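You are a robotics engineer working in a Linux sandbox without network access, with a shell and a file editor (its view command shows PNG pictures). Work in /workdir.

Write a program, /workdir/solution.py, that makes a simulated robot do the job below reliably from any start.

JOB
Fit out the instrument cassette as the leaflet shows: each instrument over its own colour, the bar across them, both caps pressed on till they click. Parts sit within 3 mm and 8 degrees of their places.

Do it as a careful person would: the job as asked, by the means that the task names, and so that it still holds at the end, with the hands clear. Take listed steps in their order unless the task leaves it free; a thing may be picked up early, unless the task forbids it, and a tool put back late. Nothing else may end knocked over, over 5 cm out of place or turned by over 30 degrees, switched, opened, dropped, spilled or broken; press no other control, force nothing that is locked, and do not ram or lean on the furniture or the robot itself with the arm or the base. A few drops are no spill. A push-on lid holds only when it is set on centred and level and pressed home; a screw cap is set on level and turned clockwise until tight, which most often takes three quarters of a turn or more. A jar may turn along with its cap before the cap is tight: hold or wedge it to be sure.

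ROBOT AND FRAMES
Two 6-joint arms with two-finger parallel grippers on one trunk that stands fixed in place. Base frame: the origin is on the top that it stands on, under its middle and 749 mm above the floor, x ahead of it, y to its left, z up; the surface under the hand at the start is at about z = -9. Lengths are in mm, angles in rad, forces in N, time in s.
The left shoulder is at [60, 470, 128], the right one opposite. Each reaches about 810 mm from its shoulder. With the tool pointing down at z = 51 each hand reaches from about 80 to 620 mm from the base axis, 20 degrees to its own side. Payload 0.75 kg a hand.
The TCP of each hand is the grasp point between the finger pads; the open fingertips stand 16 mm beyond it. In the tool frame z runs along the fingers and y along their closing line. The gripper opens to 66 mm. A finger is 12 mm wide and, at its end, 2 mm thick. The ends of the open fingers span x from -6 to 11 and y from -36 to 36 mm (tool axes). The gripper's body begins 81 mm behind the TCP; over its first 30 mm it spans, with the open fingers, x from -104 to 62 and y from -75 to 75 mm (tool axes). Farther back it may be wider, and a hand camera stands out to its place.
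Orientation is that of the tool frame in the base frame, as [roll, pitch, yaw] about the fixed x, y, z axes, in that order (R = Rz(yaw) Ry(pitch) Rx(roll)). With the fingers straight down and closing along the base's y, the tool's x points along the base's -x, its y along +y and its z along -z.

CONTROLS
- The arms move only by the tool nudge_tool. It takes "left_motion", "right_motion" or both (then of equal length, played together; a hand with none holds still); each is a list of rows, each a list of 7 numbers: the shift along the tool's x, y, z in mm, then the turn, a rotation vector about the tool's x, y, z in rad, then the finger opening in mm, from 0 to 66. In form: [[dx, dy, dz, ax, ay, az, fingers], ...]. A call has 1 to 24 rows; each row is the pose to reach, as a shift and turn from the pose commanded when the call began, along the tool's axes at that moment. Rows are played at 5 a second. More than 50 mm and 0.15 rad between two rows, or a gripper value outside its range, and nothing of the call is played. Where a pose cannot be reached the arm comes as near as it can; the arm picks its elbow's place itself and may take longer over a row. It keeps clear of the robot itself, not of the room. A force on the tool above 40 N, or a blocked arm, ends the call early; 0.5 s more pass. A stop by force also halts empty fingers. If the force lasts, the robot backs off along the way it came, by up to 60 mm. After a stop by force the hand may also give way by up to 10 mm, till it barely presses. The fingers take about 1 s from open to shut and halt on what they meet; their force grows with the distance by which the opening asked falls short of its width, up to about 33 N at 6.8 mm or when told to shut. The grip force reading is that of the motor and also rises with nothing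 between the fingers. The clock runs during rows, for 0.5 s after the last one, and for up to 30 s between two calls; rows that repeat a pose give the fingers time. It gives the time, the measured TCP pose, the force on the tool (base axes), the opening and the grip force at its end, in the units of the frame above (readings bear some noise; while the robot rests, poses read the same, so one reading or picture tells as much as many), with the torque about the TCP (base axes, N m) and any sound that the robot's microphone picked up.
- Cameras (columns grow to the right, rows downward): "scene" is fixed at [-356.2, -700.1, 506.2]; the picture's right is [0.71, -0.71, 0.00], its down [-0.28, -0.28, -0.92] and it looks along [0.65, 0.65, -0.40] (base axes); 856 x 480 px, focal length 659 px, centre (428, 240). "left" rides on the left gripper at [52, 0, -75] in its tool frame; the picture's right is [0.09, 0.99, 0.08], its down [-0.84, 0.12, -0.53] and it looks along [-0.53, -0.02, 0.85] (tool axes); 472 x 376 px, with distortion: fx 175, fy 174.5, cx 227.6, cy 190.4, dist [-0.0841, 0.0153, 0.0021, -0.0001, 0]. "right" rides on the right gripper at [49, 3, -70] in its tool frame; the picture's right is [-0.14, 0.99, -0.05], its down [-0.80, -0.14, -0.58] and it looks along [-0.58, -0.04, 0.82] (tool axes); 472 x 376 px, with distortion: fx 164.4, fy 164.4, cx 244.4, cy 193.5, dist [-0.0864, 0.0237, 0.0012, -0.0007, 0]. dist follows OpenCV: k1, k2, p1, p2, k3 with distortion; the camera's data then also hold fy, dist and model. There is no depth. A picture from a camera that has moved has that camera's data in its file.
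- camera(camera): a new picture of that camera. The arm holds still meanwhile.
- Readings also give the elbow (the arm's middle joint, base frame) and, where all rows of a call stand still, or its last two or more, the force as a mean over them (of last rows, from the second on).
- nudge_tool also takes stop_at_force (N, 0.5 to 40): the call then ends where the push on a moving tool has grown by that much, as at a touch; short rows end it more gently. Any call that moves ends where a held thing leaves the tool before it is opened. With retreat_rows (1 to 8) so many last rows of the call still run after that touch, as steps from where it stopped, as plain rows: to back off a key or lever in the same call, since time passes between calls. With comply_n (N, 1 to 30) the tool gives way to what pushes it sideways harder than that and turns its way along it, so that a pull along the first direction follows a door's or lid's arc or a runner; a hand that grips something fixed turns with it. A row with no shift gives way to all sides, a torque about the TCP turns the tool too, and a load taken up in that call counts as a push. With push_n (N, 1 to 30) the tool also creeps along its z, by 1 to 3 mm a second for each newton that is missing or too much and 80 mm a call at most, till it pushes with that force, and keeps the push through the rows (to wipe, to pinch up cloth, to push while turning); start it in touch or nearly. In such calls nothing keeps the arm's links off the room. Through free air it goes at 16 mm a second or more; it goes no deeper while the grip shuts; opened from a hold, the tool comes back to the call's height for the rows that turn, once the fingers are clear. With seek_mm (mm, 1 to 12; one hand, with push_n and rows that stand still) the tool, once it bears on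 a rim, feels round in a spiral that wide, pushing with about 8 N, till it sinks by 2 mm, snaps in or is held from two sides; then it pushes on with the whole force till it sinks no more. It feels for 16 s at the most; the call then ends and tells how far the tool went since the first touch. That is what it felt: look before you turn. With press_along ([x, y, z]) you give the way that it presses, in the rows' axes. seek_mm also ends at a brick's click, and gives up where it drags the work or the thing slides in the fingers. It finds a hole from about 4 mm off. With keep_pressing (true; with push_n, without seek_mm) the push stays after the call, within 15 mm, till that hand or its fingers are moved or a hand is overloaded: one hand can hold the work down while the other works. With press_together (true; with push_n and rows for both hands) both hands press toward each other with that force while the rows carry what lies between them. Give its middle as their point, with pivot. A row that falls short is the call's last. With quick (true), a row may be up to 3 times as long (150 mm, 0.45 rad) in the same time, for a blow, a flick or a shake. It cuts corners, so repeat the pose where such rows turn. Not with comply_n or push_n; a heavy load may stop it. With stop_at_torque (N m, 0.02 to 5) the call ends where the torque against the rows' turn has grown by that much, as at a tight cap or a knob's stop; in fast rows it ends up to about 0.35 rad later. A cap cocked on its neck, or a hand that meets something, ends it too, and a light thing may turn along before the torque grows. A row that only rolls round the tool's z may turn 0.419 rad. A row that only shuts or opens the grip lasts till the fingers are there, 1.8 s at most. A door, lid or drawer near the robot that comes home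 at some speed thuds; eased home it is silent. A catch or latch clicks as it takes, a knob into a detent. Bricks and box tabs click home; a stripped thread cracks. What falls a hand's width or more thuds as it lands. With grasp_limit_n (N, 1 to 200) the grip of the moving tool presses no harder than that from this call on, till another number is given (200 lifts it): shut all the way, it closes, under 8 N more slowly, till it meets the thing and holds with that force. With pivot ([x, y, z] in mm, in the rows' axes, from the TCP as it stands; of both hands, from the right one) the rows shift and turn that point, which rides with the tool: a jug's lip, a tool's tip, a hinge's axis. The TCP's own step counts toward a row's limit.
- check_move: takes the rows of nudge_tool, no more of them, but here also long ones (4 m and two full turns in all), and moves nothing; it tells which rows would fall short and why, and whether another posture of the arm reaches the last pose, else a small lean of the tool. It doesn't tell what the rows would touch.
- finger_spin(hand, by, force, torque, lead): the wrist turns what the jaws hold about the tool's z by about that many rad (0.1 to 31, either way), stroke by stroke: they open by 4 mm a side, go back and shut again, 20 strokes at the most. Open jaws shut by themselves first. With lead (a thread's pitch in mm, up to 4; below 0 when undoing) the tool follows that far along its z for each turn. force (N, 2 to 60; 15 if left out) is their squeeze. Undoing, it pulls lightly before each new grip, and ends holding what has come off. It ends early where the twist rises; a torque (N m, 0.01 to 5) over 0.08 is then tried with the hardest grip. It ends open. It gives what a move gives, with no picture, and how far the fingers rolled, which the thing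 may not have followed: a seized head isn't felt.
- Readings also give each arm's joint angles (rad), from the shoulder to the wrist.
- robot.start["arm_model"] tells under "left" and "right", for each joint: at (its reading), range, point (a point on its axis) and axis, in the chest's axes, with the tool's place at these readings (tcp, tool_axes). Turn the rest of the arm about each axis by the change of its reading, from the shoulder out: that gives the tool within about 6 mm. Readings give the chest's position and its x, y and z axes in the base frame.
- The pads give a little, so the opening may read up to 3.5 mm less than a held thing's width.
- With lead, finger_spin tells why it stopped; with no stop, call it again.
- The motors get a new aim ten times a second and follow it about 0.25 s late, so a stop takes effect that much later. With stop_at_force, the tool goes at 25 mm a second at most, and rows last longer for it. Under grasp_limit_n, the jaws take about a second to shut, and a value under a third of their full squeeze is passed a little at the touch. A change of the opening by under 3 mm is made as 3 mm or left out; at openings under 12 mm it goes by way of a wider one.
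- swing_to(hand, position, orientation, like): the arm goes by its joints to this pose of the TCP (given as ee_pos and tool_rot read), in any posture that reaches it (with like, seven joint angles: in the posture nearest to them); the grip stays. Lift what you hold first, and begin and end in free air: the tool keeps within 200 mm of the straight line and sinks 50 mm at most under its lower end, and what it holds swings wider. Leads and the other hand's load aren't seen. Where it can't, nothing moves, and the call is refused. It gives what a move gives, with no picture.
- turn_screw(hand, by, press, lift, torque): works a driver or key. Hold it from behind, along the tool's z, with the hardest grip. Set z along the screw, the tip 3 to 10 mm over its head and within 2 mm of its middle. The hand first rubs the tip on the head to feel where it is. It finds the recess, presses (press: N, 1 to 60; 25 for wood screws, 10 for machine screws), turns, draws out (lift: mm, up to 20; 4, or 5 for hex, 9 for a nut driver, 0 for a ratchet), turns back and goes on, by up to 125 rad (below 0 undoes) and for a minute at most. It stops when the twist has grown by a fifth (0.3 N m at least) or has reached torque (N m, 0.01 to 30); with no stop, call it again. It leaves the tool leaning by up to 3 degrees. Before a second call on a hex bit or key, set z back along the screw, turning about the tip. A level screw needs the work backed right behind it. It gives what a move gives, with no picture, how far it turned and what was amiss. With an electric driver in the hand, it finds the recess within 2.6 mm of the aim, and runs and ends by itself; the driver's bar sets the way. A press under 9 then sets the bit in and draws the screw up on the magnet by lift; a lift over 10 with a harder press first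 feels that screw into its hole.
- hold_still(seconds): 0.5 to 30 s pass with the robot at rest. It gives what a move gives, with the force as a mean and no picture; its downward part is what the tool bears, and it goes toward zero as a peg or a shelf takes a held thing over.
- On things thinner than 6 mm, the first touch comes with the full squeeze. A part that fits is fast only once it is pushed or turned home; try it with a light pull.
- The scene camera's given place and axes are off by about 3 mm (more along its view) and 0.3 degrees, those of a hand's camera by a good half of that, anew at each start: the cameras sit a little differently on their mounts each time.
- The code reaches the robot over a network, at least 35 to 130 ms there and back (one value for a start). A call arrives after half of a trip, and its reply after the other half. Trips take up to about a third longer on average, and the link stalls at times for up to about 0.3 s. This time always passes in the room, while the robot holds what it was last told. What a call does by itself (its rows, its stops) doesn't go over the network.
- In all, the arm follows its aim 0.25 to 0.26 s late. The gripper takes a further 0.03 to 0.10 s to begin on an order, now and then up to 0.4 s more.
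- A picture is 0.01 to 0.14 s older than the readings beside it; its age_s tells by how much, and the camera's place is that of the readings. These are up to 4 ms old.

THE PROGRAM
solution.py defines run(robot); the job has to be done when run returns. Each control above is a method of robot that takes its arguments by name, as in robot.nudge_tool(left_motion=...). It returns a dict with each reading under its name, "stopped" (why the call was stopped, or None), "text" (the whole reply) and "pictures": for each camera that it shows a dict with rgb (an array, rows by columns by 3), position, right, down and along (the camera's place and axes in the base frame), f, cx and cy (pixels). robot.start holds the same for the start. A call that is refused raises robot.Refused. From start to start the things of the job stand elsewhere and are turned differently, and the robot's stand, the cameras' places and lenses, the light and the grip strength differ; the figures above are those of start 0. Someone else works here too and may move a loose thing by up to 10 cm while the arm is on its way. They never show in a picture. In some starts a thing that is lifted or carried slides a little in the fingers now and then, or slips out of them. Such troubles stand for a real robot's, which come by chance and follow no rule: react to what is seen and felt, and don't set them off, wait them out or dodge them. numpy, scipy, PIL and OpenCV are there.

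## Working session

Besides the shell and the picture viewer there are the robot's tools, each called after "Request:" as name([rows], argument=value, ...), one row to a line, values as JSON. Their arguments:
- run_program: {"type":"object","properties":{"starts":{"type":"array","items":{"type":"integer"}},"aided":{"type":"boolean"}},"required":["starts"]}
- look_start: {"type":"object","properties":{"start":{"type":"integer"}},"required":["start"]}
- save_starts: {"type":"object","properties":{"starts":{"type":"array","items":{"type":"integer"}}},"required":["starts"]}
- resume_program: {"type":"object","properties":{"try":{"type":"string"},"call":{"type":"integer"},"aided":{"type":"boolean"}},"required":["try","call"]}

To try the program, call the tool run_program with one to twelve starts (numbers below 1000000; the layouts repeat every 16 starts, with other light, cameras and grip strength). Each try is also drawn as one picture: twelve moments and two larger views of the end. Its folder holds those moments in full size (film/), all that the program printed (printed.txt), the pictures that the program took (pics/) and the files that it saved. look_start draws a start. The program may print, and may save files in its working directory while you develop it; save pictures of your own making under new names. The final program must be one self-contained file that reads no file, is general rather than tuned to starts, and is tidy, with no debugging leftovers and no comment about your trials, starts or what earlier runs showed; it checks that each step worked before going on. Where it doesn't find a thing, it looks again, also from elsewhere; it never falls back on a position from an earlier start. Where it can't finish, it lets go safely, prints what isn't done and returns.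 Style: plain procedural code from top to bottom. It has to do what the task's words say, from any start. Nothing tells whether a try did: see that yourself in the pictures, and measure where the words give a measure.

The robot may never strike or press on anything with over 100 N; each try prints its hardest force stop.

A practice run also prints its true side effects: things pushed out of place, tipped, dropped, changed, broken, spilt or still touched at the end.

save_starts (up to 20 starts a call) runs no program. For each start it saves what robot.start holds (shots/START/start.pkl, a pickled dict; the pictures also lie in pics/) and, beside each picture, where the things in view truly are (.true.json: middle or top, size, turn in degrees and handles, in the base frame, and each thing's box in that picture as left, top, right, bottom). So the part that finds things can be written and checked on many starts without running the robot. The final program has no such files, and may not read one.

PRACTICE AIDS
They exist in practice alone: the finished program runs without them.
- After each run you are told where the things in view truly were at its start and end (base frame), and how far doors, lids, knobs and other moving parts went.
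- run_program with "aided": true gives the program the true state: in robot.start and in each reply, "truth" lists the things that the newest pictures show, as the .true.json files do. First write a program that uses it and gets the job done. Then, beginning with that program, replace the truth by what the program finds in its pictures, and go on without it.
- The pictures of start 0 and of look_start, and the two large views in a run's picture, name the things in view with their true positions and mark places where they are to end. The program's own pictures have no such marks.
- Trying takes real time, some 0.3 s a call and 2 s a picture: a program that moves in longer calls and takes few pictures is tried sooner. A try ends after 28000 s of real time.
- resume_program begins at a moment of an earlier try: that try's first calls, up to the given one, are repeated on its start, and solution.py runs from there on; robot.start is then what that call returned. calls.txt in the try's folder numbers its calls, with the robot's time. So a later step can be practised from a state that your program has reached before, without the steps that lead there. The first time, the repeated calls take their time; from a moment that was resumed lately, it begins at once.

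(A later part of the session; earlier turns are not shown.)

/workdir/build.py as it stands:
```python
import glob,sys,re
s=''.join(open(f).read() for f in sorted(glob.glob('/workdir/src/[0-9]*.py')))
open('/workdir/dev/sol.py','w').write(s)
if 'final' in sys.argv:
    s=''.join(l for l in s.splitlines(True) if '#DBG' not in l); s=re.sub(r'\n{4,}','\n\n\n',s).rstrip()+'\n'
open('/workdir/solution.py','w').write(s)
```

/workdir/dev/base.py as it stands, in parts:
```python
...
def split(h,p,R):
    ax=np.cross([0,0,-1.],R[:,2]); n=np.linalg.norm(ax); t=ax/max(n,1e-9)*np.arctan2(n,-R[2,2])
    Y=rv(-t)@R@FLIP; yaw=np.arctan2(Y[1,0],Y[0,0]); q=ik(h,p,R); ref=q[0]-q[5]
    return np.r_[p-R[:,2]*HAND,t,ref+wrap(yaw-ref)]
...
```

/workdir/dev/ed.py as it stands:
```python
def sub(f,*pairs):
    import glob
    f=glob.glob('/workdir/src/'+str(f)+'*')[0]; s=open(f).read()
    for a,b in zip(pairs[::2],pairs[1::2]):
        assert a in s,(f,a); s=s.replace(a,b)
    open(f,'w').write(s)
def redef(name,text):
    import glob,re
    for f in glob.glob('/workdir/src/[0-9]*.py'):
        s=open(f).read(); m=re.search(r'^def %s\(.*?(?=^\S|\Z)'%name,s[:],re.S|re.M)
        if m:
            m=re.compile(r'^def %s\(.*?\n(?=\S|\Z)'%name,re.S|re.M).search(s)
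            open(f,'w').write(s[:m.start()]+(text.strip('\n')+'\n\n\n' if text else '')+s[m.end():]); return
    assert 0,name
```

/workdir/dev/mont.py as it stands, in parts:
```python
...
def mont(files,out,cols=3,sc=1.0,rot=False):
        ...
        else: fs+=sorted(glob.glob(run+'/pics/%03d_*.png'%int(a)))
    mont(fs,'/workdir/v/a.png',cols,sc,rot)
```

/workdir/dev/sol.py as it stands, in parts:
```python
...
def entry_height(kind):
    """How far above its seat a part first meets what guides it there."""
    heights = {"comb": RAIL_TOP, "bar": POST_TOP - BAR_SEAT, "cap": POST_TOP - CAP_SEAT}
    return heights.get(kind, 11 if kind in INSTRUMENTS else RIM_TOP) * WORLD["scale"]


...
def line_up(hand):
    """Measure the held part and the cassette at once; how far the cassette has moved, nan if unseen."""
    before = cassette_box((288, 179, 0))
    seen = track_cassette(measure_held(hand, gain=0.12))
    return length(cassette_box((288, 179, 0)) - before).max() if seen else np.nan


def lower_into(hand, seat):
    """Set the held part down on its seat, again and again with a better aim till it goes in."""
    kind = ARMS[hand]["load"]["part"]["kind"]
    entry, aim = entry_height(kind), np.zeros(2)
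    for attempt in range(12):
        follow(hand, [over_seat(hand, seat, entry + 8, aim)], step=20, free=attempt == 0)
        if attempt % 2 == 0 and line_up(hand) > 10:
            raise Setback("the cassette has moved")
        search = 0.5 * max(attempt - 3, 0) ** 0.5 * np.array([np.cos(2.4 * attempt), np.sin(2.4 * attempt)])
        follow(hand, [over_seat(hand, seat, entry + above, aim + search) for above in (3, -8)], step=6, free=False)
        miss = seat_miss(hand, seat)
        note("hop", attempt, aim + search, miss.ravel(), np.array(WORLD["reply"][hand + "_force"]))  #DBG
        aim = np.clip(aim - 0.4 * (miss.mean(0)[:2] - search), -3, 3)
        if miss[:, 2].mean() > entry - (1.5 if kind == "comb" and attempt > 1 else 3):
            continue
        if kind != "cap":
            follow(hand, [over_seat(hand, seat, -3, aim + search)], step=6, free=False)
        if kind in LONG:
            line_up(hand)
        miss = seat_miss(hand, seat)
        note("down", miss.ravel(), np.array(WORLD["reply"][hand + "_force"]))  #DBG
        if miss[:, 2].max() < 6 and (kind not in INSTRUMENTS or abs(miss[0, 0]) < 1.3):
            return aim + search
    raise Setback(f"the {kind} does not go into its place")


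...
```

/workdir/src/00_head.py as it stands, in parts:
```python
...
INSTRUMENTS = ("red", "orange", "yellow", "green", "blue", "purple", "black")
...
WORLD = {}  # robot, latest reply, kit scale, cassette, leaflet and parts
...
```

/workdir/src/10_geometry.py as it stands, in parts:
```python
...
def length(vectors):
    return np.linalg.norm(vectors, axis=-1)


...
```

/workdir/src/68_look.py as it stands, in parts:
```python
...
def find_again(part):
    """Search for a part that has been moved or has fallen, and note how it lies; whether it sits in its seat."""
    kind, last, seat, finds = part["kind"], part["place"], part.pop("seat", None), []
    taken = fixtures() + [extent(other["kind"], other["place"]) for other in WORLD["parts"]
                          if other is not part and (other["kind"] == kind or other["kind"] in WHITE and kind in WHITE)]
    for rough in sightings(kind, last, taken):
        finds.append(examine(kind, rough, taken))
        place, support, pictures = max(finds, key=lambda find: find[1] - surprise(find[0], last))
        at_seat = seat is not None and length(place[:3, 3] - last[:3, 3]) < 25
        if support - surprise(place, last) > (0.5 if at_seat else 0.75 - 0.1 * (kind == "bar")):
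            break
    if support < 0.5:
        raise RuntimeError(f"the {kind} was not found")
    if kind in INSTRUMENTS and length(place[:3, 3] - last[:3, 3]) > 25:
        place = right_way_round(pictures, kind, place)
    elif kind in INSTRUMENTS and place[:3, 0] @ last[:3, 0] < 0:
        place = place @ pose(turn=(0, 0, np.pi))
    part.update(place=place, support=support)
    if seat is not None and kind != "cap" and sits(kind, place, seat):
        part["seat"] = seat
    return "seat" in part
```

```bash
cd /workdir && cp -r src dev/src_034 && python3 - <<'EOF'
import sys
sys.path.insert(0,'/workdir/dev')
from ed import *
sub('70',
'''    entry, aim = entry_height(kind), np.zeros(2)
''','''    entry, aim, start = entry_height(kind), np.zeros(2), WORLD["cassette"][:3, 3]
''',
'''        if attempt % 2 == 0 and line_up(hand) > 10:
''','''        if (attempt % 2 == 0 and line_up(hand) > 10) or length(WORLD["cassette"][:3, 3] - start) > 12:
''',
'''        if miss[:, 2].max() < 6 and (kind not in INSTRUMENTS or abs(miss[0, 0]) < 1.3):
''','''        if miss[:, 2].max() < (13 if kind == "bar" else 6) and (kind not in INSTRUMENTS or abs(miss[0, 0]) < 1.3):
''')
sub('68',
'''    part.update(place=place, support=support)
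''','''    part.update(place=place, support=np.clip(part["support"] - 0.1, 0.5, support))
''')
EOF
python3 build.py; grep -n "support" src/68_look.py | head -30; awk '/==== bar/{f=1} f' runs/034_start59/notes.txt | grep -E "over|lies|SETB" | cut -c1-160 | head -20
```

```text
27:            WORLD["parts"] += [{"kind": kind, "place": place, "support": 0.85, "tried": []} for kind, place in found]
75:    place, support = best_fit([picture], kind, nearby(kind, part["place"]), freedom(kind, part["place"]))
76:    note("over", picture["id"], (inverse(part["place"]) @ place)[:3, 3], support)  #DBG
78:    if support < min(0.7, part["support"] - 0.15 - 0.15 * (not upright(place))):
84:    """Pose, support and pictures of a part near a rough pose; one that lies well off it gets a second look."""
87:        place, support = how_it_lies(pictures, kind, rough, taken)
88:        note("lies", pictures[0]["id"], place[:3, 3], place[2, :3], support)  #DBG
90:        if support < 0.4 or length(place[:3, 3] - rough[:3, 3]) < (120 if support > 0.85 else 60):
93:    return place, support, pictures
114:        place, support, pictures = max(finds, key=lambda find: find[1] - surprise(find[0], last))
116:        if support - surprise(place, last) > (0.5 if at_seat else 0.75 - 0.1 * (kind == "bar")):
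118:    if support < 0.5:
124:    part.update(place=place, support=np.clip(part["support"] - 0.1, 0.5, support))
654 over 139 [ 0.29 -0.34 -0.15] 0.92
740 SETBACK the bar does not go into its place
780 lies 162 [ 297.15 -190.92   -0.17] [-0.  0.  1.] 0.9
791 over 166 [-0.06  0.05 -0.05] 0.64
791 SETBACK the bar is not where it was
812 lies 168 [ 296.97 -190.99   -0.13] [-0. -0.  1.] 0.9
822 over 172 [-0.58 -0.31 -0.05] 0.66
822 SETBACK the bar is not where it was
843 lies 174 [ 297.34 -191.02   -0.2 ] [ 0. -0.  1.] 0.91
854 over 178 [ 0.29 -0.24 -0.07] 0.67
854 SETBACK the bar is not where it was
874 lies 180 [ 297.11 -191.05   -0.17] [-0.  0.  1.] 0.91
885 over 184 [-0.15 -0.29 -0.05] 0.65
885 SETBACK the bar is not where it was
905 lies 186 [ 297.08 -190.97   -0.22] [0. 0. 1.] 0.9
916 over 190 [-0.23 -0.29 -0.07] 0.67
916 SETBACK the bar is not where it was
936 lies 192 [ 297.17 -190.93   -0.24] [-0. -0.  1.] 0.91
947 over 196 [-0.26 -0.29 -0.05] 0.66
947 SETBACK the bar is not where it was
```

```bash
cd /workdir && python3 build.py final && python3 dev/lint.py; wc -l solution.py; grep -n -i -E "DBG|note\(|pickle|LOG|start [0-9]|trial" solution.py | head; cat build.py
```

```text
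unused top ['run']
no doc []
1793 lines 89938 chars
1792 solution.py
400:def log_light(picture, pixels):
401:    return np.log(np.maximum(sample(picture["colour"], pixels, outside=0.5).mean(2), 0) + 0.15)
441:    grey = np.log(picture["rgb"].mean(2, dtype=np.float32) + 8)
469:    doubt = (hole_kinds(cells + shifts[:, None]) < 0).sum(1) + 3.5 * np.log(0.5 + np.minimum(moved, 25))
686:            shades = np.log(np.maximum(colours, 0) + 0.2) @ SHADES
905:    shades = np.log(np.maximum(colours, 0) + 0.2) @ SHADES
923:        light = log_light(picture, pixels)
1118:            contrasts.append(np.ptp(log_light(picture, pixels)))
1160:        light = log_light(picture, pixels)
import glob,sys,re
s=''.join(open(f).read() for f in sorted(glob.glob('/workdir/src/[0-9]*.py')))
open('/workdir/dev/sol.py','w').write(s)
if 'final' in sys.argv:
    s=''.join(l for l in s.splitlines(True) if '#DBG' not in l); s=re.sub(r'\n{4,}','\n\n\n',s).rstrip()+'\n'
open('/workdir/solution.py','w').write(s)
```

Request:
run_program(starts=[75,87,81,77,67,68,73,74,76,78,80,59], aided=false)

```text
start 75: the program ran to its end; ended at 906 s after 673 calls; force stops 0; side effects: none; picture: runs/035_start75/film.png
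truly, at the start (base frame, mm): instrument comb middle [295.0, -126.0, 2.0], turned -25.0 degrees; instrument comb middle [374.0, -303.0, 2.0], turned 30.0 degrees; red mirror middle [355.0, 403.0, 11.0], turned -51.0 degrees; orange probe middle [251.0, 529.0, 11.0], turned -51.0 degrees; yellow explorer middle [406.0, 339.0, 11.0], turned -51.0 degrees; green scaler middle [380.0, 370.0, 11.0], turned -51.0 degrees; blue plugger middle [277.0, 498.0, 11.0], turned -51.0 degrees; purple burnisher middle [303.0, 467.0, 11.0], turned -51.0 degrees; black excavator middle [329.0, 434.0, 11.0], turned -51.0 degrees; dappen pot middle [203.0, 109.0, 8.0], turned -57.0 degrees; bur holder middle [622.0, -221.0, 12.0], turned -26.0 degrees; pellet dispenser middle [253.0, -327.0, 8.0], turned 45.0 degrees; hold-down bar middle [296.0, -191.0, -2.0], turned -7.0 degrees; bar cap middle [567.0, 286.0, 0.0], turned -1.0 degrees; bar cap middle [554.0, 511.0, 0.0], turned 177.0 degrees; instrument cassette middle [382.0, 72.0, 15.0], turned -92.0 degrees
truly, at the end (base frame, mm): instrument comb middle [420.0, 91.0, 6.0], turned -92.0 degrees; instrument comb middle [354.0, 93.0, 6.0], turned -92.0 degrees; red mirror middle [391.0, 171.0, 11.0], turned -91.0 degrees; orange probe middle [389.0, 144.0, 11.0], turned -92.0 degrees; yellow explorer middle [388.0, 118.0, 11.0], turned -92.0 degrees; green scaler middle [387.0, 92.0, 11.0], turned -92.0 degrees; blue plugger middle [387.0, 66.0, 11.0], turned -91.0 degrees; purple burnisher middle [386.0, 39.0, 11.0], turned -92.0 degrees; black excavator middle [385.0, 13.0, 11.0], turned -92.0 degrees; dappen pot middle [439.0, -51.0, 12.0], turned -83.0 degrees; bur holder middle [383.0, -50.0, 16.0], turned 89.0 degrees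; pellet dispenser middle [326.0, -48.0, 12.0], turned 178.0 degrees; hold-down bar middle [387.0, 94.0, 24.0], turned -92.0 degrees; bar cap middle [384.0, -12.0, 38.0], turned 1.0 degrees; bar cap middle [390.0, 198.0, 38.0], turned 135.0 degrees; model premolar middle [290.0, -463.0, 20.0], turned -92.0 degrees
Trying again: the left arm stopped: stopped in row 9 (left hand): the held thing left the tool; the commanded pose is now the measured one
Trying again: the fingers did not get round the comb
Trying again: the fingers did not get round the comb
The cassette is fitted out.

start 87: the program ran to its end; ended at 719 s after 545 calls; force stops 0; side effects: none; picture: runs/035_start87/film.png
truly, at the start (base frame, mm): instrument comb middle [339.0, -92.0, 9.0], turned 3.0 degrees; instrument comb middle [413.0, -164.0, 9.0], turned 2.0 degrees; red mirror middle [261.0, 366.0, 18.0], turned -92.0 degrees; orange probe middle [267.0, 531.0, 18.0], turned -92.0 degrees; yellow explorer middle [263.0, 448.0, 18.0], turned 88.0 degrees; green scaler middle [257.0, 282.0, 18.0], turned 88.0 degrees; blue plugger middle [265.0, 490.0, 18.0], turned -92.0 degrees; purple burnisher middle [258.0, 324.0, 18.0], turned -92.0 degrees; black excavator middle [262.0, 407.0, 18.0], turned -92.0 degrees; dappen pot middle [496.0, -95.0, 15.0], turned -9.0 degrees; bur holder middle [440.0, -265.0, 19.0], turned 157.0 degrees; pellet dispenser middle [231.0, 20.0, 15.0], turned -48.0 degrees; hold-down bar middle [289.0, -197.0, 4.0], turned 1.0 degrees; bar cap middle [428.0, 589.0, 6.0], turned 76.0 degrees; bar cap middle [497.0, 158.0, 6.0], turned 57.0 degrees; instrument cassette middle [379.0, 99.0, 22.0], turned -89.0 degrees
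truly, at the end (base frame, mm): instrument comb middle [414.0, 126.0, 13.0], turned 91.0 degrees; instrument comb middle [347.0, 125.0, 13.0], turned -89.0 degrees; red mirror middle [381.0, 206.0, 18.0], turned -89.0 degrees; orange probe middle [381.0, 178.0, 18.0], turned -89.0 degrees; yellow explorer middle [380.0, 152.0, 18.0], turned -89.0 degrees; green scaler middle [381.0, 125.0, 18.0], turned -89.0 degrees; blue plugger middle [382.0, 99.0, 18.0], turned -89.0 degrees; purple burnisher middle [382.0, 72.0, 18.0], turned -90.0 degrees; black excavator middle [381.0, 45.0, 18.0], turned -89.0 degrees; dappen pot middle [440.0, -17.0, 19.0], turned 95.0 degrees; bur holder middle [384.0, -18.0, 23.0], turned -89.0 degrees; pellet dispenser middle [326.0, -21.0, 19.0], turned 1.0 degrees; hold-down bar middle [380.0, 127.0, 31.0], turned 91.0 degrees; bar cap middle [378.0, 233.0, 45.0], turned -80.0 degrees; bar cap middle [382.0, 20.0, 45.0], turned -43.0 degrees; model molar middle [377.0, -441.0, 29.0], turned -57.0 degrees
The cassette is fitted out.

start 81: the program ran to its end; ended at 728 s after 561 calls; force stops 0; side effects: none; picture: runs/035_start81/film.png
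truly, at the start (base frame, mm): instrument comb middle [97.0, 139.0, 1.0], turned 24.0 degrees; instrument comb middle [210.0, -183.0, 1.0], turned 34.0 degrees; red mirror middle [276.0, 499.0, 10.0], turned -89.0 degrees; orange probe middle [276.0, 540.0, 10.0], turned -89.0 degrees; yellow explorer middle [283.0, 292.0, 10.0], turned 91.0 degrees; green scaler middle [281.0, 332.0, 10.0], turned -89.0 degrees; blue plugger middle [279.0, 416.0, 10.0], turned -89.0 degrees; purple burnisher middle [281.0, 375.0, 10.0], turned -89.0 degrees; black excavator middle [278.0, 458.0, 10.0], turned -89.0 degrees; dappen pot middle [146.0, -39.0, 7.0], turned 90.0 degrees; bur holder middle [69.0, -224.0, 11.0], turned -45.0 degrees; pellet dispenser middle [304.0, -250.0, 7.0], turned -59.0 degrees; hold-down bar middle [210.0, -107.0, -4.0], turned 12.0 degrees; bar cap middle [385.0, 607.0, -2.0], turned 96.0 degrees; bar cap middle [142.0, 579.0, -2.0], turned 1.0 degrees; model premolar middle [395.0, -491.0, 20.0], turned -84.0 degrees
truly, at the end (base frame, mm): instrument comb middle [342.0, 125.0, 5.0], turned -84.0 degrees; instrument comb middle [274.0, 118.0, 5.0], turned -84.0 degrees; red mirror middle [300.0, 201.0, 10.0], turned -84.0 degrees; orange probe middle [303.0, 174.0, 10.0], turned -84.0 degrees; yellow explorer middle [304.0, 148.0, 10.0], turned -84.0 degrees; green scaler middle [307.0, 121.0, 10.0], turned -84.0 degrees; blue plugger middle [310.0, 94.0, 10.0], turned -84.0 degrees; purple burnisher middle [313.0, 68.0, 10.0], turned -84.0 degrees; black excavator middle [315.0, 41.0, 10.0], turned -84.0 degrees; dappen pot middle [380.0, -16.0, 11.0], turned -7.0 degrees; bur holder middle [323.0, -22.0, 15.0], turned 96.0 degrees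; pellet dispenser middle [265.0, -28.0, 11.0], turned 95.0 degrees; hold-down bar middle [308.0, 122.0, 23.0], turned 96.0 degrees; bar cap middle [296.0, 229.0, 37.0], turned 98.0 degrees; bar cap middle [318.0, 16.0, 37.0], turned 97.0 degrees; model molar middle [340.0, -442.0, 19.0], turned -84.0 degrees
The cassette is fitted out.

start 77: the program ran to its end; ended at 745 s after 540 calls; force stops 0; side effects: none; picture: runs/035_start77/film.png
truly, at the start (base frame, mm): instrument comb middle [349.0, -184.0, 4.0], turned -15.0 degrees; instrument comb middle [353.0, -432.0, 4.0], turned -18.0 degrees; red mirror middle [341.0, 346.0, 13.0], turned -125.0 degrees; orange probe middle [431.0, 478.0, 13.0], turned -124.0 degrees; yellow explorer middle [296.0, 280.0, 13.0], turned -124.0 degrees; green scaler middle [386.0, 412.0, 13.0], turned -124.0 degrees; blue plugger middle [318.0, 313.0, 13.0], turned -124.0 degrees; purple burnisher middle [408.0, 445.0, 13.0], turned -124.0 degrees; black excavator middle [363.0, 379.0, 13.0], turned -124.0 degrees; dappen pot middle [108.0, -341.0, 11.0], turned -108.0 degrees; pellet dispenser middle [222.0, -69.0, 11.0], turned 11.0 degrees; hold-down bar middle [399.0, -287.0, 0.0], turned -33.0 degrees; bar cap middle [230.0, 91.0, 2.0], turned 115.0 degrees; bar cap middle [552.0, 241.0, 2.0], turned 65.0 degrees; instrument cassette middle [403.0, 17.0, 17.0], turned -99.0 degrees; instrument rest middle [363.0, 379.0, 6.0], turned -124.0 degrees
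truly, at the end (base frame, mm): instrument comb middle [377.0, 48.0, 8.0], turned -98.0 degrees; instrument comb middle [441.0, 39.0, 8.0], turned -98.0 degrees; red mirror middle [421.0, 119.0, 13.0], turned -98.0 degrees; orange probe middle [416.0, 94.0, 13.0], turned -98.0 degrees; yellow explorer middle [413.0, 69.0, 13.0], turned -98.0 degrees; green scaler middle [408.0, 43.0, 13.0], turned -98.0 degrees; blue plugger middle [406.0, 18.0, 13.0], turned -98.0 degrees; purple burnisher middle [402.0, -8.0, 13.0], turned -98.0 degrees; black excavator middle [398.0, -33.0, 13.0], turned -98.0 degrees; dappen pot middle [442.0, -102.0, 14.0], turned 91.0 degrees; bur holder middle [388.0, -94.0, 18.0], turned 81.0 degrees; pellet dispenser middle [333.0, -86.0, 14.0], turned -7.0 degrees; hold-down bar middle [409.0, 45.0, 26.0], turned -98.0 degrees; bar cap middle [423.0, 146.0, 40.0], turned -54.0 degrees; bar cap middle [393.0, -57.0, 40.0], turned -55.0 degrees; instrument rest middle [363.0, 378.0, 6.0], turned -124.0 degrees
The cassette is fitted out.

start 67: the program ran to its end; ended at 823 s after 626 calls; force stops 0; side effects: none; picture: runs/035_start67/film.png
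truly, at the start (base frame, mm): instrument comb middle [351.0, -366.0, 9.0], turned -177.0 degrees; instrument comb middle [175.0, -315.0, 9.0], turned 2.0 degrees; red mirror middle [318.0, 378.0, 17.0], turned -112.0 degrees; orange probe middle [350.0, 540.0, 18.0], turned -109.0 degrees; yellow explorer middle [270.0, 309.0, 18.0], turned 71.0 degrees; green scaler middle [309.0, 424.0, 18.0], turned -109.0 degrees; blue plugger middle [336.0, 502.0, 18.0], turned -109.0 degrees; purple burnisher middle [322.0, 464.0, 18.0], turned -109.0 degrees; black excavator middle [282.0, 347.0, 18.0], turned -109.0 degrees; dappen pot middle [176.0, -133.0, 15.0], turned 163.0 degrees; bur holder middle [165.0, -204.0, 19.0], turned 17.0 degrees; pellet dispenser middle [393.0, -183.0, 15.0], turned 41.0 degrees; hold-down bar middle [390.0, -278.0, 4.0], turned -11.0 degrees; bar cap middle [497.0, 35.0, 6.0], turned -37.0 degrees; bar cap middle [225.0, 218.0, 6.0], turned -88.0 degrees; instrument cassette middle [358.0, 60.0, 22.0], turned -92.0 degrees
truly, at the end (base frame, mm): instrument comb middle [330.0, 83.0, 13.0], turned 89.0 degrees; instrument comb middle [396.0, 81.0, 13.0], turned 89.0 degrees; red mirror middle [365.0, 160.0, 18.0], turned -92.0 degrees; orange probe middle [364.0, 133.0, 18.0], turned -92.0 degrees; yellow explorer middle [364.0, 107.0, 18.0], turned -92.0 degrees; green scaler middle [362.0, 81.0, 18.0], turned -92.0 degrees; blue plugger middle [362.0, 55.0, 18.0], turned -92.0 degrees; purple burnisher middle [362.0, 29.0, 18.0], turned -91.0 degrees; black excavator middle [360.0, 2.0, 18.0], turned -92.0 degrees; dappen pot middle [415.0, -63.0, 19.0], turned 144.0 degrees; bur holder middle [359.0, -61.0, 23.0], turned -91.0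 degrees; pellet dispenser middle [303.0, -60.0, 19.0], turned -1.0 degrees; hold-down bar middle [363.0, 82.0, 30.0], turned -91.0 degrees; bar cap middle [360.0, -23.0, 45.0], turned -93.0 degrees; bar cap middle [365.0, 187.0, 45.0], turned 134.0 degrees; instrument rest middle [309.0, 424.0, 11.0], turned -109.0 degrees
Trying again: the comb has moved
Trying again: the cap has not clicked
The cassette is fitted out.

start 68: the program ran to its end; ended at 747 s after 572 calls; force stops 0; side effects: none; picture: runs/035_start68/film.png
truly, at the start (base frame, mm): instrument comb middle [472.0, 12.0, 9.0], turned 89.0 degrees; instrument comb middle [133.0, -9.0, 9.0], turned 93.0 degrees; red mirror middle [278.0, 406.0, 18.0], turned -109.0 degrees; orange probe middle [252.0, 329.0, 18.0], turned -109.0 degrees; yellow explorer middle [239.0, 290.0, 18.0], turned 71.0 degrees; green scaler middle [292.0, 444.0, 18.0], turned -109.0 degrees; blue plugger middle [319.0, 520.0, 18.0], turned -109.0 degrees; purple burnisher middle [266.0, 366.0, 18.0], turned -109.0 degrees; black excavator middle [305.0, 482.0, 18.0], turned -109.0 degrees; dappen pot middle [297.0, -167.0, 15.0], turned 92.0 degrees; bur holder middle [524.0, -360.0, 19.0], turned 105.0 degrees; pellet dispenser middle [353.0, -372.0, 15.0], turned -91.0 degrees; hold-down bar middle [362.0, -236.0, 5.0], turned 29.0 degrees; bar cap middle [521.0, 540.0, 6.0], turned 24.0 degrees; bar cap middle [402.0, 309.0, 6.0], turned 106.0 degrees; instrument cassette middle [350.0, 64.0, 22.0], turned -89.0 degrees
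truly, at the end (base frame, mm): instrument comb middle [320.0, 87.0, 13.0], turned -89.0 degrees; instrument comb middle [385.0, 89.0, 13.0], turned 91.0 degrees; red mirror middle [352.0, 166.0, 18.0], turned -89.0 degrees; orange probe middle [352.0, 139.0, 18.0], turned -89.0 degrees; yellow explorer middle [353.0, 114.0, 18.0], turned -89.0 degrees; green scaler middle [353.0, 87.0, 18.0], turned -89.0 degrees; blue plugger middle [353.0, 62.0, 18.0], turned -89.0 degrees; purple burnisher middle [353.0, 36.0, 18.0], turned -89.0 degrees; black excavator middle [353.0, 9.0, 18.0], turned -89.0 degrees; dappen pot middle [411.0, -52.0, 19.0], turned -33.0 degrees; bur holder middle [355.0, -53.0, 23.0], turned -89.0 degrees; pellet dispenser middle [299.0, -54.0, 19.0], turned 1.0 degrees; hold-down bar middle [352.0, 89.0, 30.0], turned 91.0 degrees; bar cap middle [354.0, -16.0, 44.0], turned -110.0 degrees; bar cap middle [350.0, 193.0, 44.0], turned 0.0 degrees; model molar middle [329.0, -472.0, 30.0], turned -89.0 degrees
Trying again: the dispenser has moved
The cassette is fitted out.

start 73: the program ran to its end; ended at 930 s after 702 calls; force stops 0; side effects: none; picture: runs/035_start73/film.png
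truly, at the start (base frame, mm): instrument comb middle [176.0, 8.0, 8.0], turned -113.0 degrees; instrument comb middle [255.0, -180.0, 8.0], turned -47.0 degrees; red mirror middle [349.0, 271.0, 17.0], turned 99.0 degrees; orange probe middle [317.0, 465.0, 17.0], turned -81.0 degrees; yellow explorer middle [353.0, 234.0, 17.0], turned 99.0 degrees; green scaler middle [329.0, 388.0, 17.0], turned -81.0 degrees; blue plugger middle [335.0, 350.0, 17.0], turned -81.0 degrees; purple burnisher middle [323.0, 427.0, 17.0], turned -81.0 degrees; black excavator middle [343.0, 310.0, 17.0], turned 99.0 degrees; dappen pot middle [230.0, -368.0, 14.0], turned 156.0 degrees; bur holder middle [393.0, -392.0, 18.0], turned -117.0 degrees; pellet dispenser middle [509.0, -291.0, 14.0], turned 42.0 degrees; hold-down bar middle [296.0, -290.0, 4.0], turned -10.0 degrees; bar cap middle [493.0, -30.0, 6.0], turned 19.0 degrees; bar cap middle [523.0, 362.0, 6.0], turned 49.0 degrees; instrument cassette middle [385.0, 12.0, 21.0], turned -96.0 degrees
truly, at the end (base frame, mm): instrument comb middle [423.0, 34.0, 12.0], turned 84.0 degrees; instrument comb middle [359.0, 41.0, 12.0], turned -96.0 degrees; red mirror middle [400.0, 112.0, 17.0], turned -97.0 degrees; orange probe middle [396.0, 86.0, 17.0], turned -97.0 degrees; yellow explorer middle [393.0, 62.0, 17.0], turned -97.0 degrees; green scaler middle [391.0, 37.0, 17.0], turned -96.0 degrees; blue plugger middle [388.0, 11.0, 17.0], turned -97.0 degrees; purple burnisher middle [386.0, -13.0, 17.0], turned -97.0 degrees; black excavator middle [382.0, -39.0, 17.0], turned -97.0 degrees; dappen pot middle [430.0, -105.0, 18.0], turned -66.0 degrees; bur holder middle [376.0, -99.0, 22.0], turned 84.0 degrees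; pellet dispenser middle [321.0, -93.0, 18.0], turned -97.0 degrees; hold-down bar middle [391.0, 37.0, 29.0], turned -96.0 degrees; bar cap middle [379.0, -63.0, 43.0], turned -96.0 degrees; bar cap middle [402.0, 138.0, 43.0], turned -93.0 degrees; instrument rest middle [336.0, 349.0, 10.0], turned -81.0 degrees
Trying again: the fingers missed the dispenser
Trying again: the fingers missed the dispenser
Trying again: the fingers missed the dispenser
Trying again: the fingers missed the dispenser
Trying again: the fingers missed the dispenser
The cassette is fitted out.

start 74: the program ran to its end; ended at 744 s after 545 calls; force stops 0; side effects: none; picture: runs/035_start74/film.png
truly, at the start (base frame, mm): instrument comb middle [158.0, 33.0, 5.0], turned -100.0 degrees; instrument comb middle [428.0, -380.0, 5.0], turned -89.0 degrees; red mirror middle [272.0, 324.0, 14.0], turned -118.0 degrees; orange probe middle [253.0, 289.0, 14.0], turned -118.0 degrees; yellow explorer middle [234.0, 253.0, 14.0], turned 62.0 degrees; green scaler middle [347.0, 466.0, 14.0], turned -118.0 degrees; blue plugger middle [310.0, 396.0, 14.0], turned -118.0 degrees; purple burnisher middle [329.0, 431.0, 14.0], turned -118.0 degrees; black excavator middle [291.0, 360.0, 14.0], turned -118.0 degrees; dappen pot middle [505.0, -292.0, 12.0], turned -149.0 degrees; bur holder middle [43.0, -128.0, 15.0], turned 42.0 degrees; pellet dispenser middle [224.0, -365.0, 12.0], turned 105.0 degrees; hold-down bar middle [206.0, -238.0, 1.0], turned -3.0 degrees; bar cap middle [201.0, 502.0, 3.0], turned 55.0 degrees; bar cap middle [394.0, 248.0, 3.0], turned -178.0 degrees; instrument cassette middle [354.0, 31.0, 19.0], turned -94.0 degrees
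truly, at the end (base frame, mm): instrument comb middle [390.0, 53.0, 9.0], turned 87.0 degrees; instrument comb middle [324.0, 57.0, 9.0], turned -93.0 degrees; red mirror middle [363.0, 133.0, 14.0], turned -94.0 degrees; orange probe middle [360.0, 106.0, 14.0], turned -94.0 degrees; yellow explorer middle [359.0, 81.0, 14.0], turned -93.0 degrees; green scaler middle [357.0, 55.0, 14.0], turned -93.0 degrees; blue plugger middle [356.0, 29.0, 14.0], turned -94.0 degrees; purple burnisher middle [354.0, 3.0, 14.0], turned -94.0 degrees; black excavator middle [351.0, -23.0, 14.0], turned -93.0 degrees; dappen pot middle [404.0, -88.0, 15.0], turned -123.0 degrees; bur holder middle [348.0, -84.0, 19.0], turned -94.0 degrees; pellet dispenser middle [292.0, -81.0, 15.0], turned 85.0 degrees; hold-down bar middle [357.0, 56.0, 27.0], turned 87.0 degrees; bar cap middle [350.0, -47.0, 41.0], turned 134.0 degrees; bar cap middle [363.0, 159.0, 41.0], turned 85.0 degrees; instrument rest middle [291.0, 360.0, 7.0], turned -118.0 degrees
Trying again: the bar has moved
The cassette is fitted out.

start 76: the program ran to its end; ended at 4515 s after 2441 calls; force stops 0; side effects: none; picture: runs/035_start76/film.png
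truly, at the start (base frame, mm): instrument comb middle [424.0, -69.0, 8.0], turned 81.0 degrees; instrument comb middle [205.0, -122.0, 8.0], turned 3.0 degrees; red mirror middle [282.0, 354.0, 17.0], turned -101.0 degrees; orange probe middle [311.0, 508.0, 17.0], turned -101.0 degrees; yellow explorer middle [289.0, 392.0, 17.0], turned 79.0 degrees; green scaler middle [297.0, 431.0, 17.0], turned 79.0 degrees; blue plugger middle [275.0, 315.0, 17.0], turned 79.0 degrees; purple burnisher middle [304.0, 469.0, 17.0], turned 79.0 degrees; black excavator middle [267.0, 276.0, 17.0], turned 79.0 degrees; dappen pot middle [220.0, -265.0, 14.0], turned -104.0 degrees; bur holder middle [167.0, -259.0, 18.0], turned -53.0 degrees; pellet dispenser middle [85.0, -329.0, 14.0], turned 74.0 degrees; hold-down bar middle [363.0, -239.0, 4.0], turned -26.0 degrees; bar cap middle [429.0, 246.0, 6.0], turned 146.0 degrees; bar cap middle [564.0, 390.0, 6.0], turned 130.0 degrees; instrument cassette middle [308.0, 79.0, 21.0], turned -92.0 degrees
truly, at the end (base frame, mm): instrument comb middle [293.0, 101.0, 12.0], turned -87.0 degrees; instrument comb middle [356.0, 105.0, 12.0], turned 93.0 degrees; red mirror middle [320.0, 178.0, 17.0], turned -87.0 degrees; orange probe middle [322.0, 152.0, 17.0], turned -86.0 degrees; yellow explorer middle [324.0, 128.0, 17.0], turned -87.0 degrees; green scaler middle [324.0, 102.0, 17.0], turned -87.0 degrees; blue plugger middle [326.0, 78.0, 17.0], turned -86.0 degrees; purple burnisher middle [328.0, 53.0, 17.0], turned -87.0 degrees; black excavator middle [329.0, 27.0, 17.0], turned -86.0 degrees; dappen pot middle [386.0, -30.0, 18.0], turned 57.0 degrees; bur holder middle [333.0, -34.0, 22.0], turned -86.0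 degrees; pellet dispenser middle [277.0, -36.0, 18.0], turned -87.0 degrees; hold-down bar middle [324.0, 103.0, 29.0], turned -87.0 degrees; bar cap middle [333.0, 197.0, 11.0], turned 91.0 degrees; bar cap middle [564.0, 390.0, 6.0], turned 130.0 degrees; model premolar middle [262.0, -384.0, 27.0], turned -147.0 degrees
Trying again: the comb does not sit right
Trying again: the pot does not sit right
Trying again: the cap does not sit right
Trying again: the cap has moved
Trying again: the cap has moved
Trying again: the fingers missed the cap
Trying again: the cap has moved
Trying again: the cap has moved
Trying again: the right arm stopped: stopped in row 4 (right hand): the held thing left the tool; the commanded pose is now the measured one
Trying again: the cap has moved
Trying again: the cap has moved
Stopped, as the cap could not be fitted. Not fitted: cap, cap.

start 78: the program ran to its end; ended at 686 s after 523 calls; force stops 0; side effects: none; picture: runs/035_start78/film.png
truly, at the start (base frame, mm): instrument comb middle [167.0, -26.0, 9.0], turned 107.0 degrees; instrument comb middle [366.0, -92.0, 9.0], turned 24.0 degrees; red mirror middle [395.0, 436.0, 18.0], turned -84.0 degrees; orange probe middle [379.0, 593.0, 18.0], turned -84.0 degrees; yellow explorer middle [401.0, 357.0, 18.0], turned 96.0 degrees; green scaler middle [398.0, 396.0, 18.0], turned -84.0 degrees; blue plugger middle [387.0, 516.0, 18.0], turned -84.0 degrees; purple burnisher middle [383.0, 554.0, 18.0], turned -84.0 degrees; black excavator middle [391.0, 475.0, 18.0], turned -84.0 degrees; dappen pot middle [505.0, -172.0, 15.0], turned 161.0 degrees; bur holder middle [395.0, -305.0, 19.0], turned -176.0 degrees; pellet dispenser middle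 [513.0, -262.0, 15.0], turned 112.0 degrees; hold-down bar middle [337.0, -237.0, 5.0], turned -17.0 degrees; bar cap middle [508.0, 180.0, 7.0], turned -2.0 degrees; bar cap middle [579.0, 390.0, 7.0], turned -48.0 degrees; instrument cassette middle [392.0, 109.0, 22.0], turned -92.0 degrees
truly, at the end (base frame, mm): instrument comb middle [429.0, 134.0, 13.0], turned -92.0 degrees; instrument comb middle [365.0, 136.0, 13.0], turned 88.0 degrees; red mirror middle [400.0, 212.0, 18.0], turned -92.0 degrees; orange probe middle [399.0, 185.0, 18.0], turned -92.0 degrees; yellow explorer middle [398.0, 160.0, 18.0], turned -92.0 degrees; green scaler middle [398.0, 135.0, 18.0], turned -92.0 degrees; blue plugger middle [397.0, 109.0, 18.0], turned -92.0 degrees; purple burnisher middle [396.0, 84.0, 18.0], turned -92.0 degrees; black excavator middle [395.0, 58.0, 18.0], turned -92.0 degrees; dappen pot middle [448.0, -5.0, 19.0], turned -94.0 degrees; bur holder middle [393.0, -3.0, 23.0], turned -92.0 degrees; pellet dispenser middle [338.0, -2.0, 19.0], turned 178.0 degrees; hold-down bar middle [397.0, 135.0, 30.0], turned -92.0 degrees; bar cap middle [394.0, 34.0, 44.0], turned -93.0 degrees; bar cap middle [400.0, 238.0, 44.0], turned -45.0 degrees; model premolar middle [298.0, -426.0, 29.0], turned -92.0 degrees
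The cassette is fitted out.

start 80: the program ran to its end; ended at 791 s after 574 calls; force stops 0; side effects: none; picture: runs/035_start80/film.png
truly, at the start (base frame, mm): instrument comb middle [418.0, -399.0, 1.0], turned 33.0 degrees; instrument comb middle [184.0, -121.0, 1.0], turned -99.0 degrees; red mirror middle [300.0, 365.0, 10.0], turned -86.0 degrees; orange probe middle [295.0, 444.0, 10.0], turned -86.0 degrees; yellow explorer middle [313.0, 203.0, 10.0], turned 94.0 degrees; green scaler middle [298.0, 404.0, 10.0], turned -86.0 degrees; blue plugger middle [303.0, 324.0, 10.0], turned -86.0 degrees; purple burnisher middle [309.0, 243.0, 10.0], turned 94.0 degrees; black excavator middle [307.0, 283.0, 10.0], turned -86.0 degrees; dappen pot middle [387.0, -271.0, 8.0], turned 80.0 degrees; bur holder middle [343.0, -212.0, 12.0], turned -45.0 degrees; pellet dispenser middle [420.0, -224.0, 8.0], turned -36.0 degrees; hold-down bar middle [258.0, -298.0, -3.0], turned -6.0 degrees; bar cap middle [559.0, 464.0, -1.0], turned -169.0 degrees; bar cap middle [464.0, 255.0, -1.0], turned 51.0 degrees; instrument cassette middle [374.0, 22.0, 15.0], turned -91.0 degrees
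truly, at the end (base frame, mm): instrument comb middle [346.0, 44.0, 5.0], turned 88.0 degrees; instrument comb middle [411.0, 42.0, 5.0], turned -92.0 degrees; red mirror middle [381.0, 120.0, 10.0], turned -92.0 degrees; orange probe middle [379.0, 94.0, 10.0], turned -92.0 degrees; yellow explorer middle [378.0, 69.0, 10.0], turned -92.0 degrees; green scaler middle [378.0, 43.0, 10.0], turned -92.0 degrees; blue plugger middle [377.0, 17.0, 10.0], turned -92.0 degrees; purple burnisher middle [378.0, -9.0, 10.0], turned -92.0 degrees; black excavator middle [376.0, -35.0, 10.0], turned -92.0 degrees; dappen pot middle [429.0, -99.0, 12.0], turned -21.0 degrees; bur holder middle [374.0, -96.0, 15.0], turned 88.0 degrees; pellet dispenser middle [318.0, -95.0, 12.0], turned 179.0 degrees; hold-down bar middle [378.0, 43.0, 23.0], turned -92.0 degrees; bar cap middle [381.0, 147.0, 37.0], turned 43.0 degrees; bar cap middle [375.0, -60.0, 37.0], turned 134.0 degrees; instrument rest middle [304.0, 325.0, 3.0], turned -86.0 degrees
Trying again: the comb has moved
The cassette is fitted out.

start 59: the program ran to its end; ended at 739 s after 555 calls; force stops 0; side effects: none; picture: runs/035_start59/film.png
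truly, at the start (base frame, mm): instrument comb middle [295.0, -126.0, 2.0], turned -25.0 degrees; instrument comb middle [374.0, -303.0, 2.0], turned 30.0 degrees; red mirror middle [355.0, 403.0, 11.0], turned -51.0 degrees; orange probe middle [251.0, 529.0, 11.0], turned -51.0 degrees; yellow explorer middle [406.0, 339.0, 11.0], turned -51.0 degrees; green scaler middle [380.0, 370.0, 11.0], turned -51.0 degrees; blue plugger middle [277.0, 498.0, 11.0], turned -51.0 degrees; purple burnisher middle [303.0, 467.0, 11.0], turned -51.0 degrees; black excavator middle [329.0, 434.0, 11.0], turned -51.0 degrees; dappen pot middle [203.0, 109.0, 8.0], turned -57.0 degrees; bur holder middle [622.0, -221.0, 12.0], turned -26.0 degrees; pellet dispenser middle [253.0, -327.0, 8.0], turned 45.0 degrees; hold-down bar middle [296.0, -191.0, -2.0], turned -7.0 degrees; bar cap middle [567.0, 286.0, 0.0], turned -1.0 degrees; bar cap middle [554.0, 511.0, 0.0], turned 177.0 degrees; model molar middle [387.0, -467.0, 19.0], turned -92.0 degrees
truly, at the end (base frame, mm): instrument comb middle [418.0, 97.0, 6.0], turned -92.0 degrees; instrument comb middle [351.0, 99.0, 6.0], turned -92.0 degrees; red mirror middle [387.0, 177.0, 11.0], turned -92.0 degrees; orange probe middle [386.0, 149.0, 11.0], turned -92.0 degrees; yellow explorer middle [385.0, 124.0, 11.0], turned -92.0 degrees; green scaler middle [384.0, 97.0, 11.0], turned -92.0 degrees; blue plugger middle [383.0, 71.0, 11.0], turned -92.0 degrees; purple burnisher middle [382.0, 45.0, 11.0], turned -92.0 degrees; black excavator middle [382.0, 18.0, 11.0], turned -92.0 degrees; dappen pot middle [436.0, -47.0, 12.0], turned -83.0 degrees; bur holder middle [380.0, -45.0, 16.0], turned -92.0 degrees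; pellet dispenser middle [323.0, -43.0, 12.0], turned 178.0 degrees; hold-down bar middle [384.0, 99.0, 24.0], turned -92.0 degrees; bar cap middle [381.0, -7.0, 38.0], turned -2.0 degrees; bar cap middle [387.0, 204.0, 38.0], turned 86.0 degrees; model premolar middle [290.0, -463.0, 20.0], turned -92.0 degrees
The cassette is fitted out.
```

View /workdir/runs/035_start76/film.png

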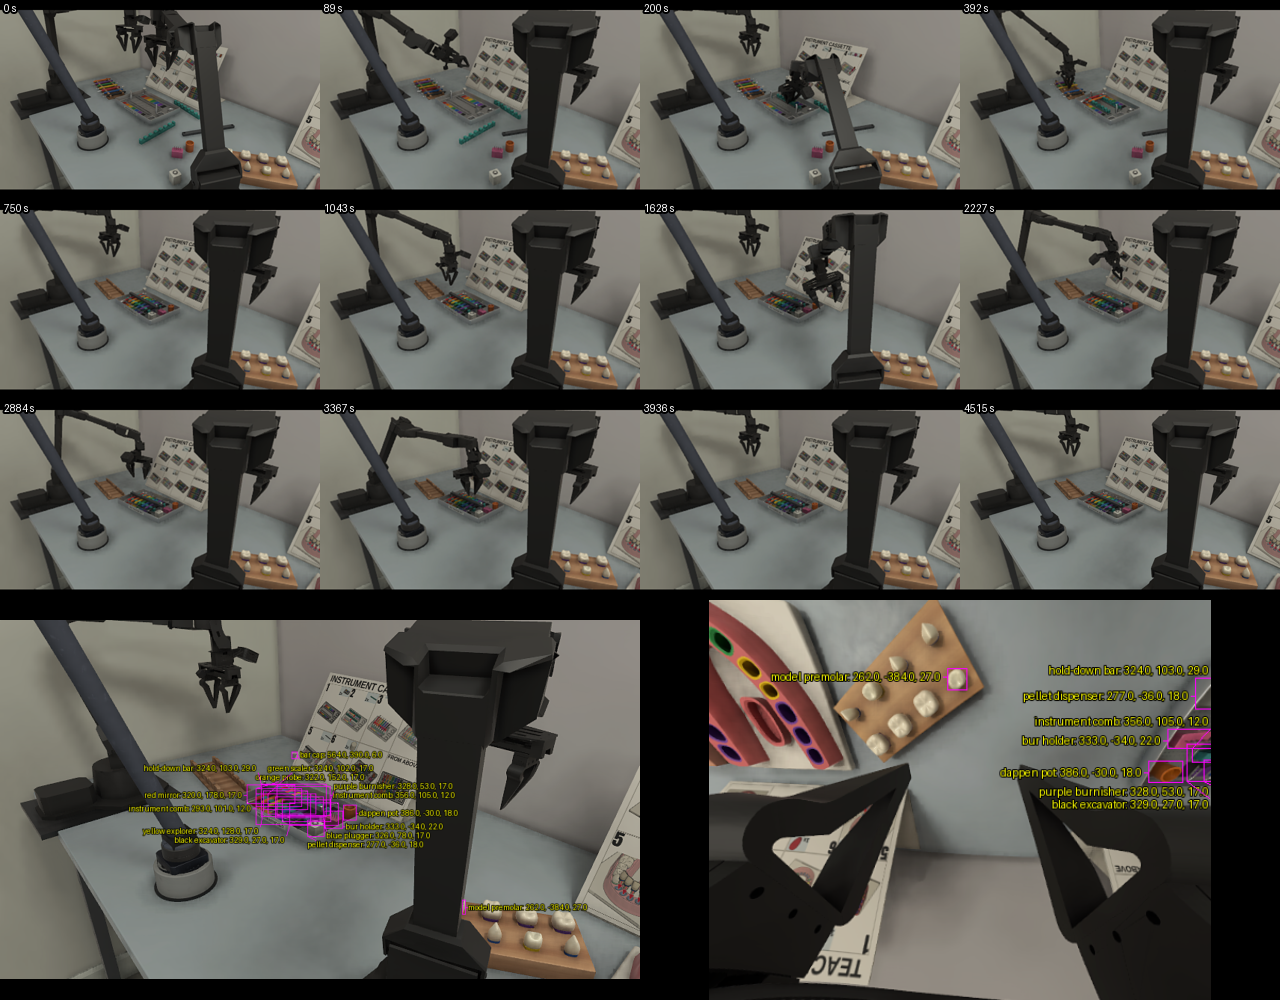

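```bash
cd /workdir && cp solution.py dev/solution_035_final.py && ls runs/035_start76 && ls runs/035_start76/pics | wc -l && head -5 runs/035_start76/calls.txt && cat dev/pv.py && python3 build.py
```

```text
calls.txt
film
film.png
pics
printed.txt
solution.py
1652
1 0.8 s swing_to
2 3.1 s nudge_tool
3 3.9 s swing_to
4 4.8 s swing_to
5 7.6 s nudge_tool
from lg import *
# pv.py cols scale run:start:id|tTIME ...
ims=[]; C={}
for a in sys.argv[3:]:
    r,s,*I=a.split(':')
    L,P=load(int(r),s); t=0; T={}
    for e in L:
        if e[0]=='move': t=e[4]['time_s']
        if e[0]=='pic': T[e[1]['id']]=t
    for i in I:
        i=min(T,key=lambda k:abs(T[k]-float(i[1:]))) if i[0]=='t' else int(i)
        ims.append(label(P[i]['rgb'].copy(),'s%s #%d t%d'%(s,i,T[i])))
show(ims,int(sys.argv[1]),float(sys.argv[2]))
```

```bash
cd /workdir && ls runs/035_start76/pics | head -12; cat runs/035_start76/pics/$(ls runs/035_start76/pics | grep json | sed -n 20p); grep -n camera runs/035_start76/calls.txt | sed -n 150,200p | tr '\n' ';'; cat dev/lg.py
```

```text
000_left.json
000_left.png
000_right.json
000_right.png
000_scene.json
000_scene.png
009_left.json
009_left.png
012_left.json
012_left.png
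014_left.json
014_left.png
{"position": [285.1, 27.2, 186.3], "right": [0.9955, -0.047, 0.083], "down": [-0.052, -0.9969, 0.06], "along": [0.0799, -0.064, -0.9947], "f": 158.2, "cx": 239.3, "cy": 184.8, "fy": 158.5, "dist": [-0.0962, 0.0247, -0.0013, 0.0009, 0], "model": "radial", "age_s": 0.052}508:508 717.5 s camera;512:512 721.1 s camera;517:517 727.6 s camera;519:519 730.9 s camera;521:521 732.4 s camera;524:524 736.3 s camera;528:528 742.3 s camera;531:531 744.6 s camera;540:540 754.2 s camera;546:546 757.5 s camera;551:551 764.0 s camera;553:553 766.0 s camera;555:555 767.5 s camera;570:570 797.4 s camera;573:573 799.9 s camera;575:575 803.9 s camera;578:578 808.5 s camera;581:581 812.5 s camera;584:584 816.5 s camera;586:586 820.3 s camera;593:593 826.9 s camera;596:596 834.8 s camera;598:598 838.6 s camera;600:600 842.4 s camera;603:603 853.9 s camera;606:606 863.6 s camera;608:608 866.0 s camera;610:610 871.2 s camera;612:612 873.7 s camera;614:614 876.0 s camera;617:617 879.1 s camera;621:621 886.6 s camera;623:623 889.1 s camera;625:625 891.5 s camera;627:627 896.7 s camera;629:629 899.1 s camera;631:631 901.1 s camera;634:634 904.0 s camera;638:638 911.3 s camera;641:641 915.2 s camera;643:643 919.1 s camera;645:645 922.9 s camera;648:648 935.0 s camera;650:650 938.8 s camera;652:652 942.6 s camera;654:654 946.5 s camera;663:663 967.1 s camera;665:665 971.0 s camera;668:668 974.9 s camera;671:671 978.9 s camera;674:674 991.0 s camera;import pickle,time,glob,sys,numpy as np,cv2
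sys.path.insert(0,'/workdir/dev')
import sol
from sol import *
from mont import mont
np.set_printoptions(precision=2,suppress=True,linewidth=170)
def show(ims,cols=2,sc=1.0,f='a'): mont([np.ascontiguousarray(i[...,::-1]) for i in ims],f'/workdir/v/{f}.png',cols,sc)
def load(run,s=None,r_prime=True):
    d=glob.glob('/workdir/runs/%03d_start%s'%(run,'*' if s is None else s))[0]
    L=pickle.load(open(d+'/log.pkl','rb')); LOG.clear()
    for e in L:
        if e[0]=='cal': WORLD.update(e[2],reply={'time_s':0},walls=[]); ARMS.update(e[3])
    P=[dict(e[1],truth=e[2]) for e in L if e[0]=='pic']
    for a in ARMS.values(): a['tints']=np.ones((1,3))
    if r_prime and len(P)>35: [prep(dict(P[i])) for i in (23,24,25,30,31,32)]
    return L,P
def notes():
    for e in LOG:
        if e[0]=='note': print(e[2])
    LOG.clear()
from cam import ruler
def plane(p,F,x0,x1,y0,y1,res,step=10,gain=1,gamma=1):
    X,Y=np.meshgrid(np.arange(x0,x1,res),np.arange(y1,y0,-res))
    im=sample(p['rgb'],project(p,apply(inverse(p['view'])@F,np.dstack([X,Y,0*X]))))
    im=np.clip((im/255.)**gamma*255*gain,0,255).astype(np.uint8)
    return ruler(im,x0,y1,res,step) if step else im
def old6():
    load(11); from cam import pics
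    P=pics('006_start0')
    for k,p in enumerate(P):
        h=p['hand']=p['name']; p['joints']=inverse_kinematics(h,stated_pose(p)@inverse(ARMS[h]['mount'])); p['view']=camera_pose(p,ARMS[h]['errors'],WORLD['table']); p['tool']=tool_pose(h,p['joints']); p['width']=p['read'][h+'_gripper_width']; p['id']=k
    return P
SIDE=np.array([[1,0,0,0],[0,0,-1,0],[0,1,0,0],[0,0,0,1.]])
def at(x,y,yaw,z=0): return pose((x,y,z),(0,0,np.radians(yaw)))
def prep(p):
    p['free']=free_of_fingers(p); p['colour']=balanced(p); return p
def truth(P): return list({(t['name'],round(t['centre'][0]/5),round(t['centre'][1]/5)):t for p in P for t in p['truth'] or []}.values())
def edge(p):
    im=p['rgb'].copy(); m=p['free'].astype(np.uint8); im[m!=cv2.dilate(m,np.ones((3,3)))]=(255,0,0); return im
SURV=[(10,0),(12,1),(12,3),(12,4),(12,9),(12,10),(12,11),(12,12),(12,14)]
def overlay(p,k,place,n=300,pad=14,edges=True,m=None):
    tc=inverse(p['view'])@place; pts=outline(k,place,p['view'][:3,3])[0]; px=project(p,apply(tc,pts)); q=np.clip(px[px[:,0]>-1e3],0,(471,375))
    if not len(q): return np.zeros((n,m or n,3),np.uint8)
    m=m or n; c=(q.min(0)+q.max(0))/2; z=min(m/(np.ptp(q[:,0])+2*pad),n/(np.ptp(q[:,1])+2*pad)); A=np.array([[z,0,m/2-c[0]*z],[0,z,n/2-c[1]*z]])
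    im=cv2.warpAffine(p['rgb'],A,(m,n),flags=cv2.INTER_CUBIC)
    for a in px: cv2.circle(im,tuple(np.int32(16*(A@np.r_[a,1]))),10,(255,255,0) if k!='yellow' else (0,0,255),-1,cv2.LINE_AA,4)
    return im
def label(im,t): cv2.putText(im,t,(3,14),0,.45,(255,255,255),1,cv2.LINE_AA); return im
```

```bash
cd /workdir/dev && cat > fv.py <<'EOF'
# fv.py run start cols scale call0 call1 : pictures of a run without log
import sys,glob,cv2,os
from mont import mont
r,s,c,sc,a,b=sys.argv[1:7]
F=sorted(glob.glob('/workdir/runs/%03d_start%s/pics/*.png'%(int(r),s)),key=lambda f:int(os.path.basename(f).split('_')[0]))
ims=[]
for f in F:
    n=os.path.basename(f)[:-4]
    if int(a)<=int(n.split('_')[0])<=int(b):
        im=cv2.imread(f); cv2.putText(im,n,(3,14),0,.5,(255,255,255),1,cv2.LINE_AA); ims.append(im)
mont(ims,'/workdir/v/a.png',int(c),float(sc))
EOF
python3 fv.py 35 76 3 1.2 540 581; sed -n 540,575p ../runs/035_start76/calls.txt | tr '\n' ';'
```

```text
540 754.2 s camera;541 754.5 s check_move;542 754.7 s check_move;543 754.8 s check_move;544 756.1 s nudge_tool;545 757.3 s nudge_tool;546 757.5 s camera;547 758.8 s nudge_tool;548 760.0 s nudge_tool;549 761.7 s nudge_tool;550 763.9 s nudge_tool;551 764.0 s camera;552 765.9 s nudge_tool;553 766.0 s camera;554 767.4 s nudge_tool;555 767.5 s camera;556 769.2 s nudge_tool;557 770.3 s nudge_tool;558 771.4 s nudge_tool;559 773.4 s nudge_tool;560 775.7 s nudge_tool;561 778.3 s nudge_tool;562 781.0 s nudge_tool;563 783.7 s nudge_tool;564 786.7 s nudge_tool;565 790.0 s nudge_tool;566 791.5 s nudge_tool;567 792.9 s nudge_tool;568 795.4 s nudge_tool;569 797.2 s nudge_tool;570 797.4 s camera;571 797.5 s check_move;572 799.8 s nudge_tool;573 799.9 s camera;574 803.7 s nudge_tool;575 803.9 s camera;
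```

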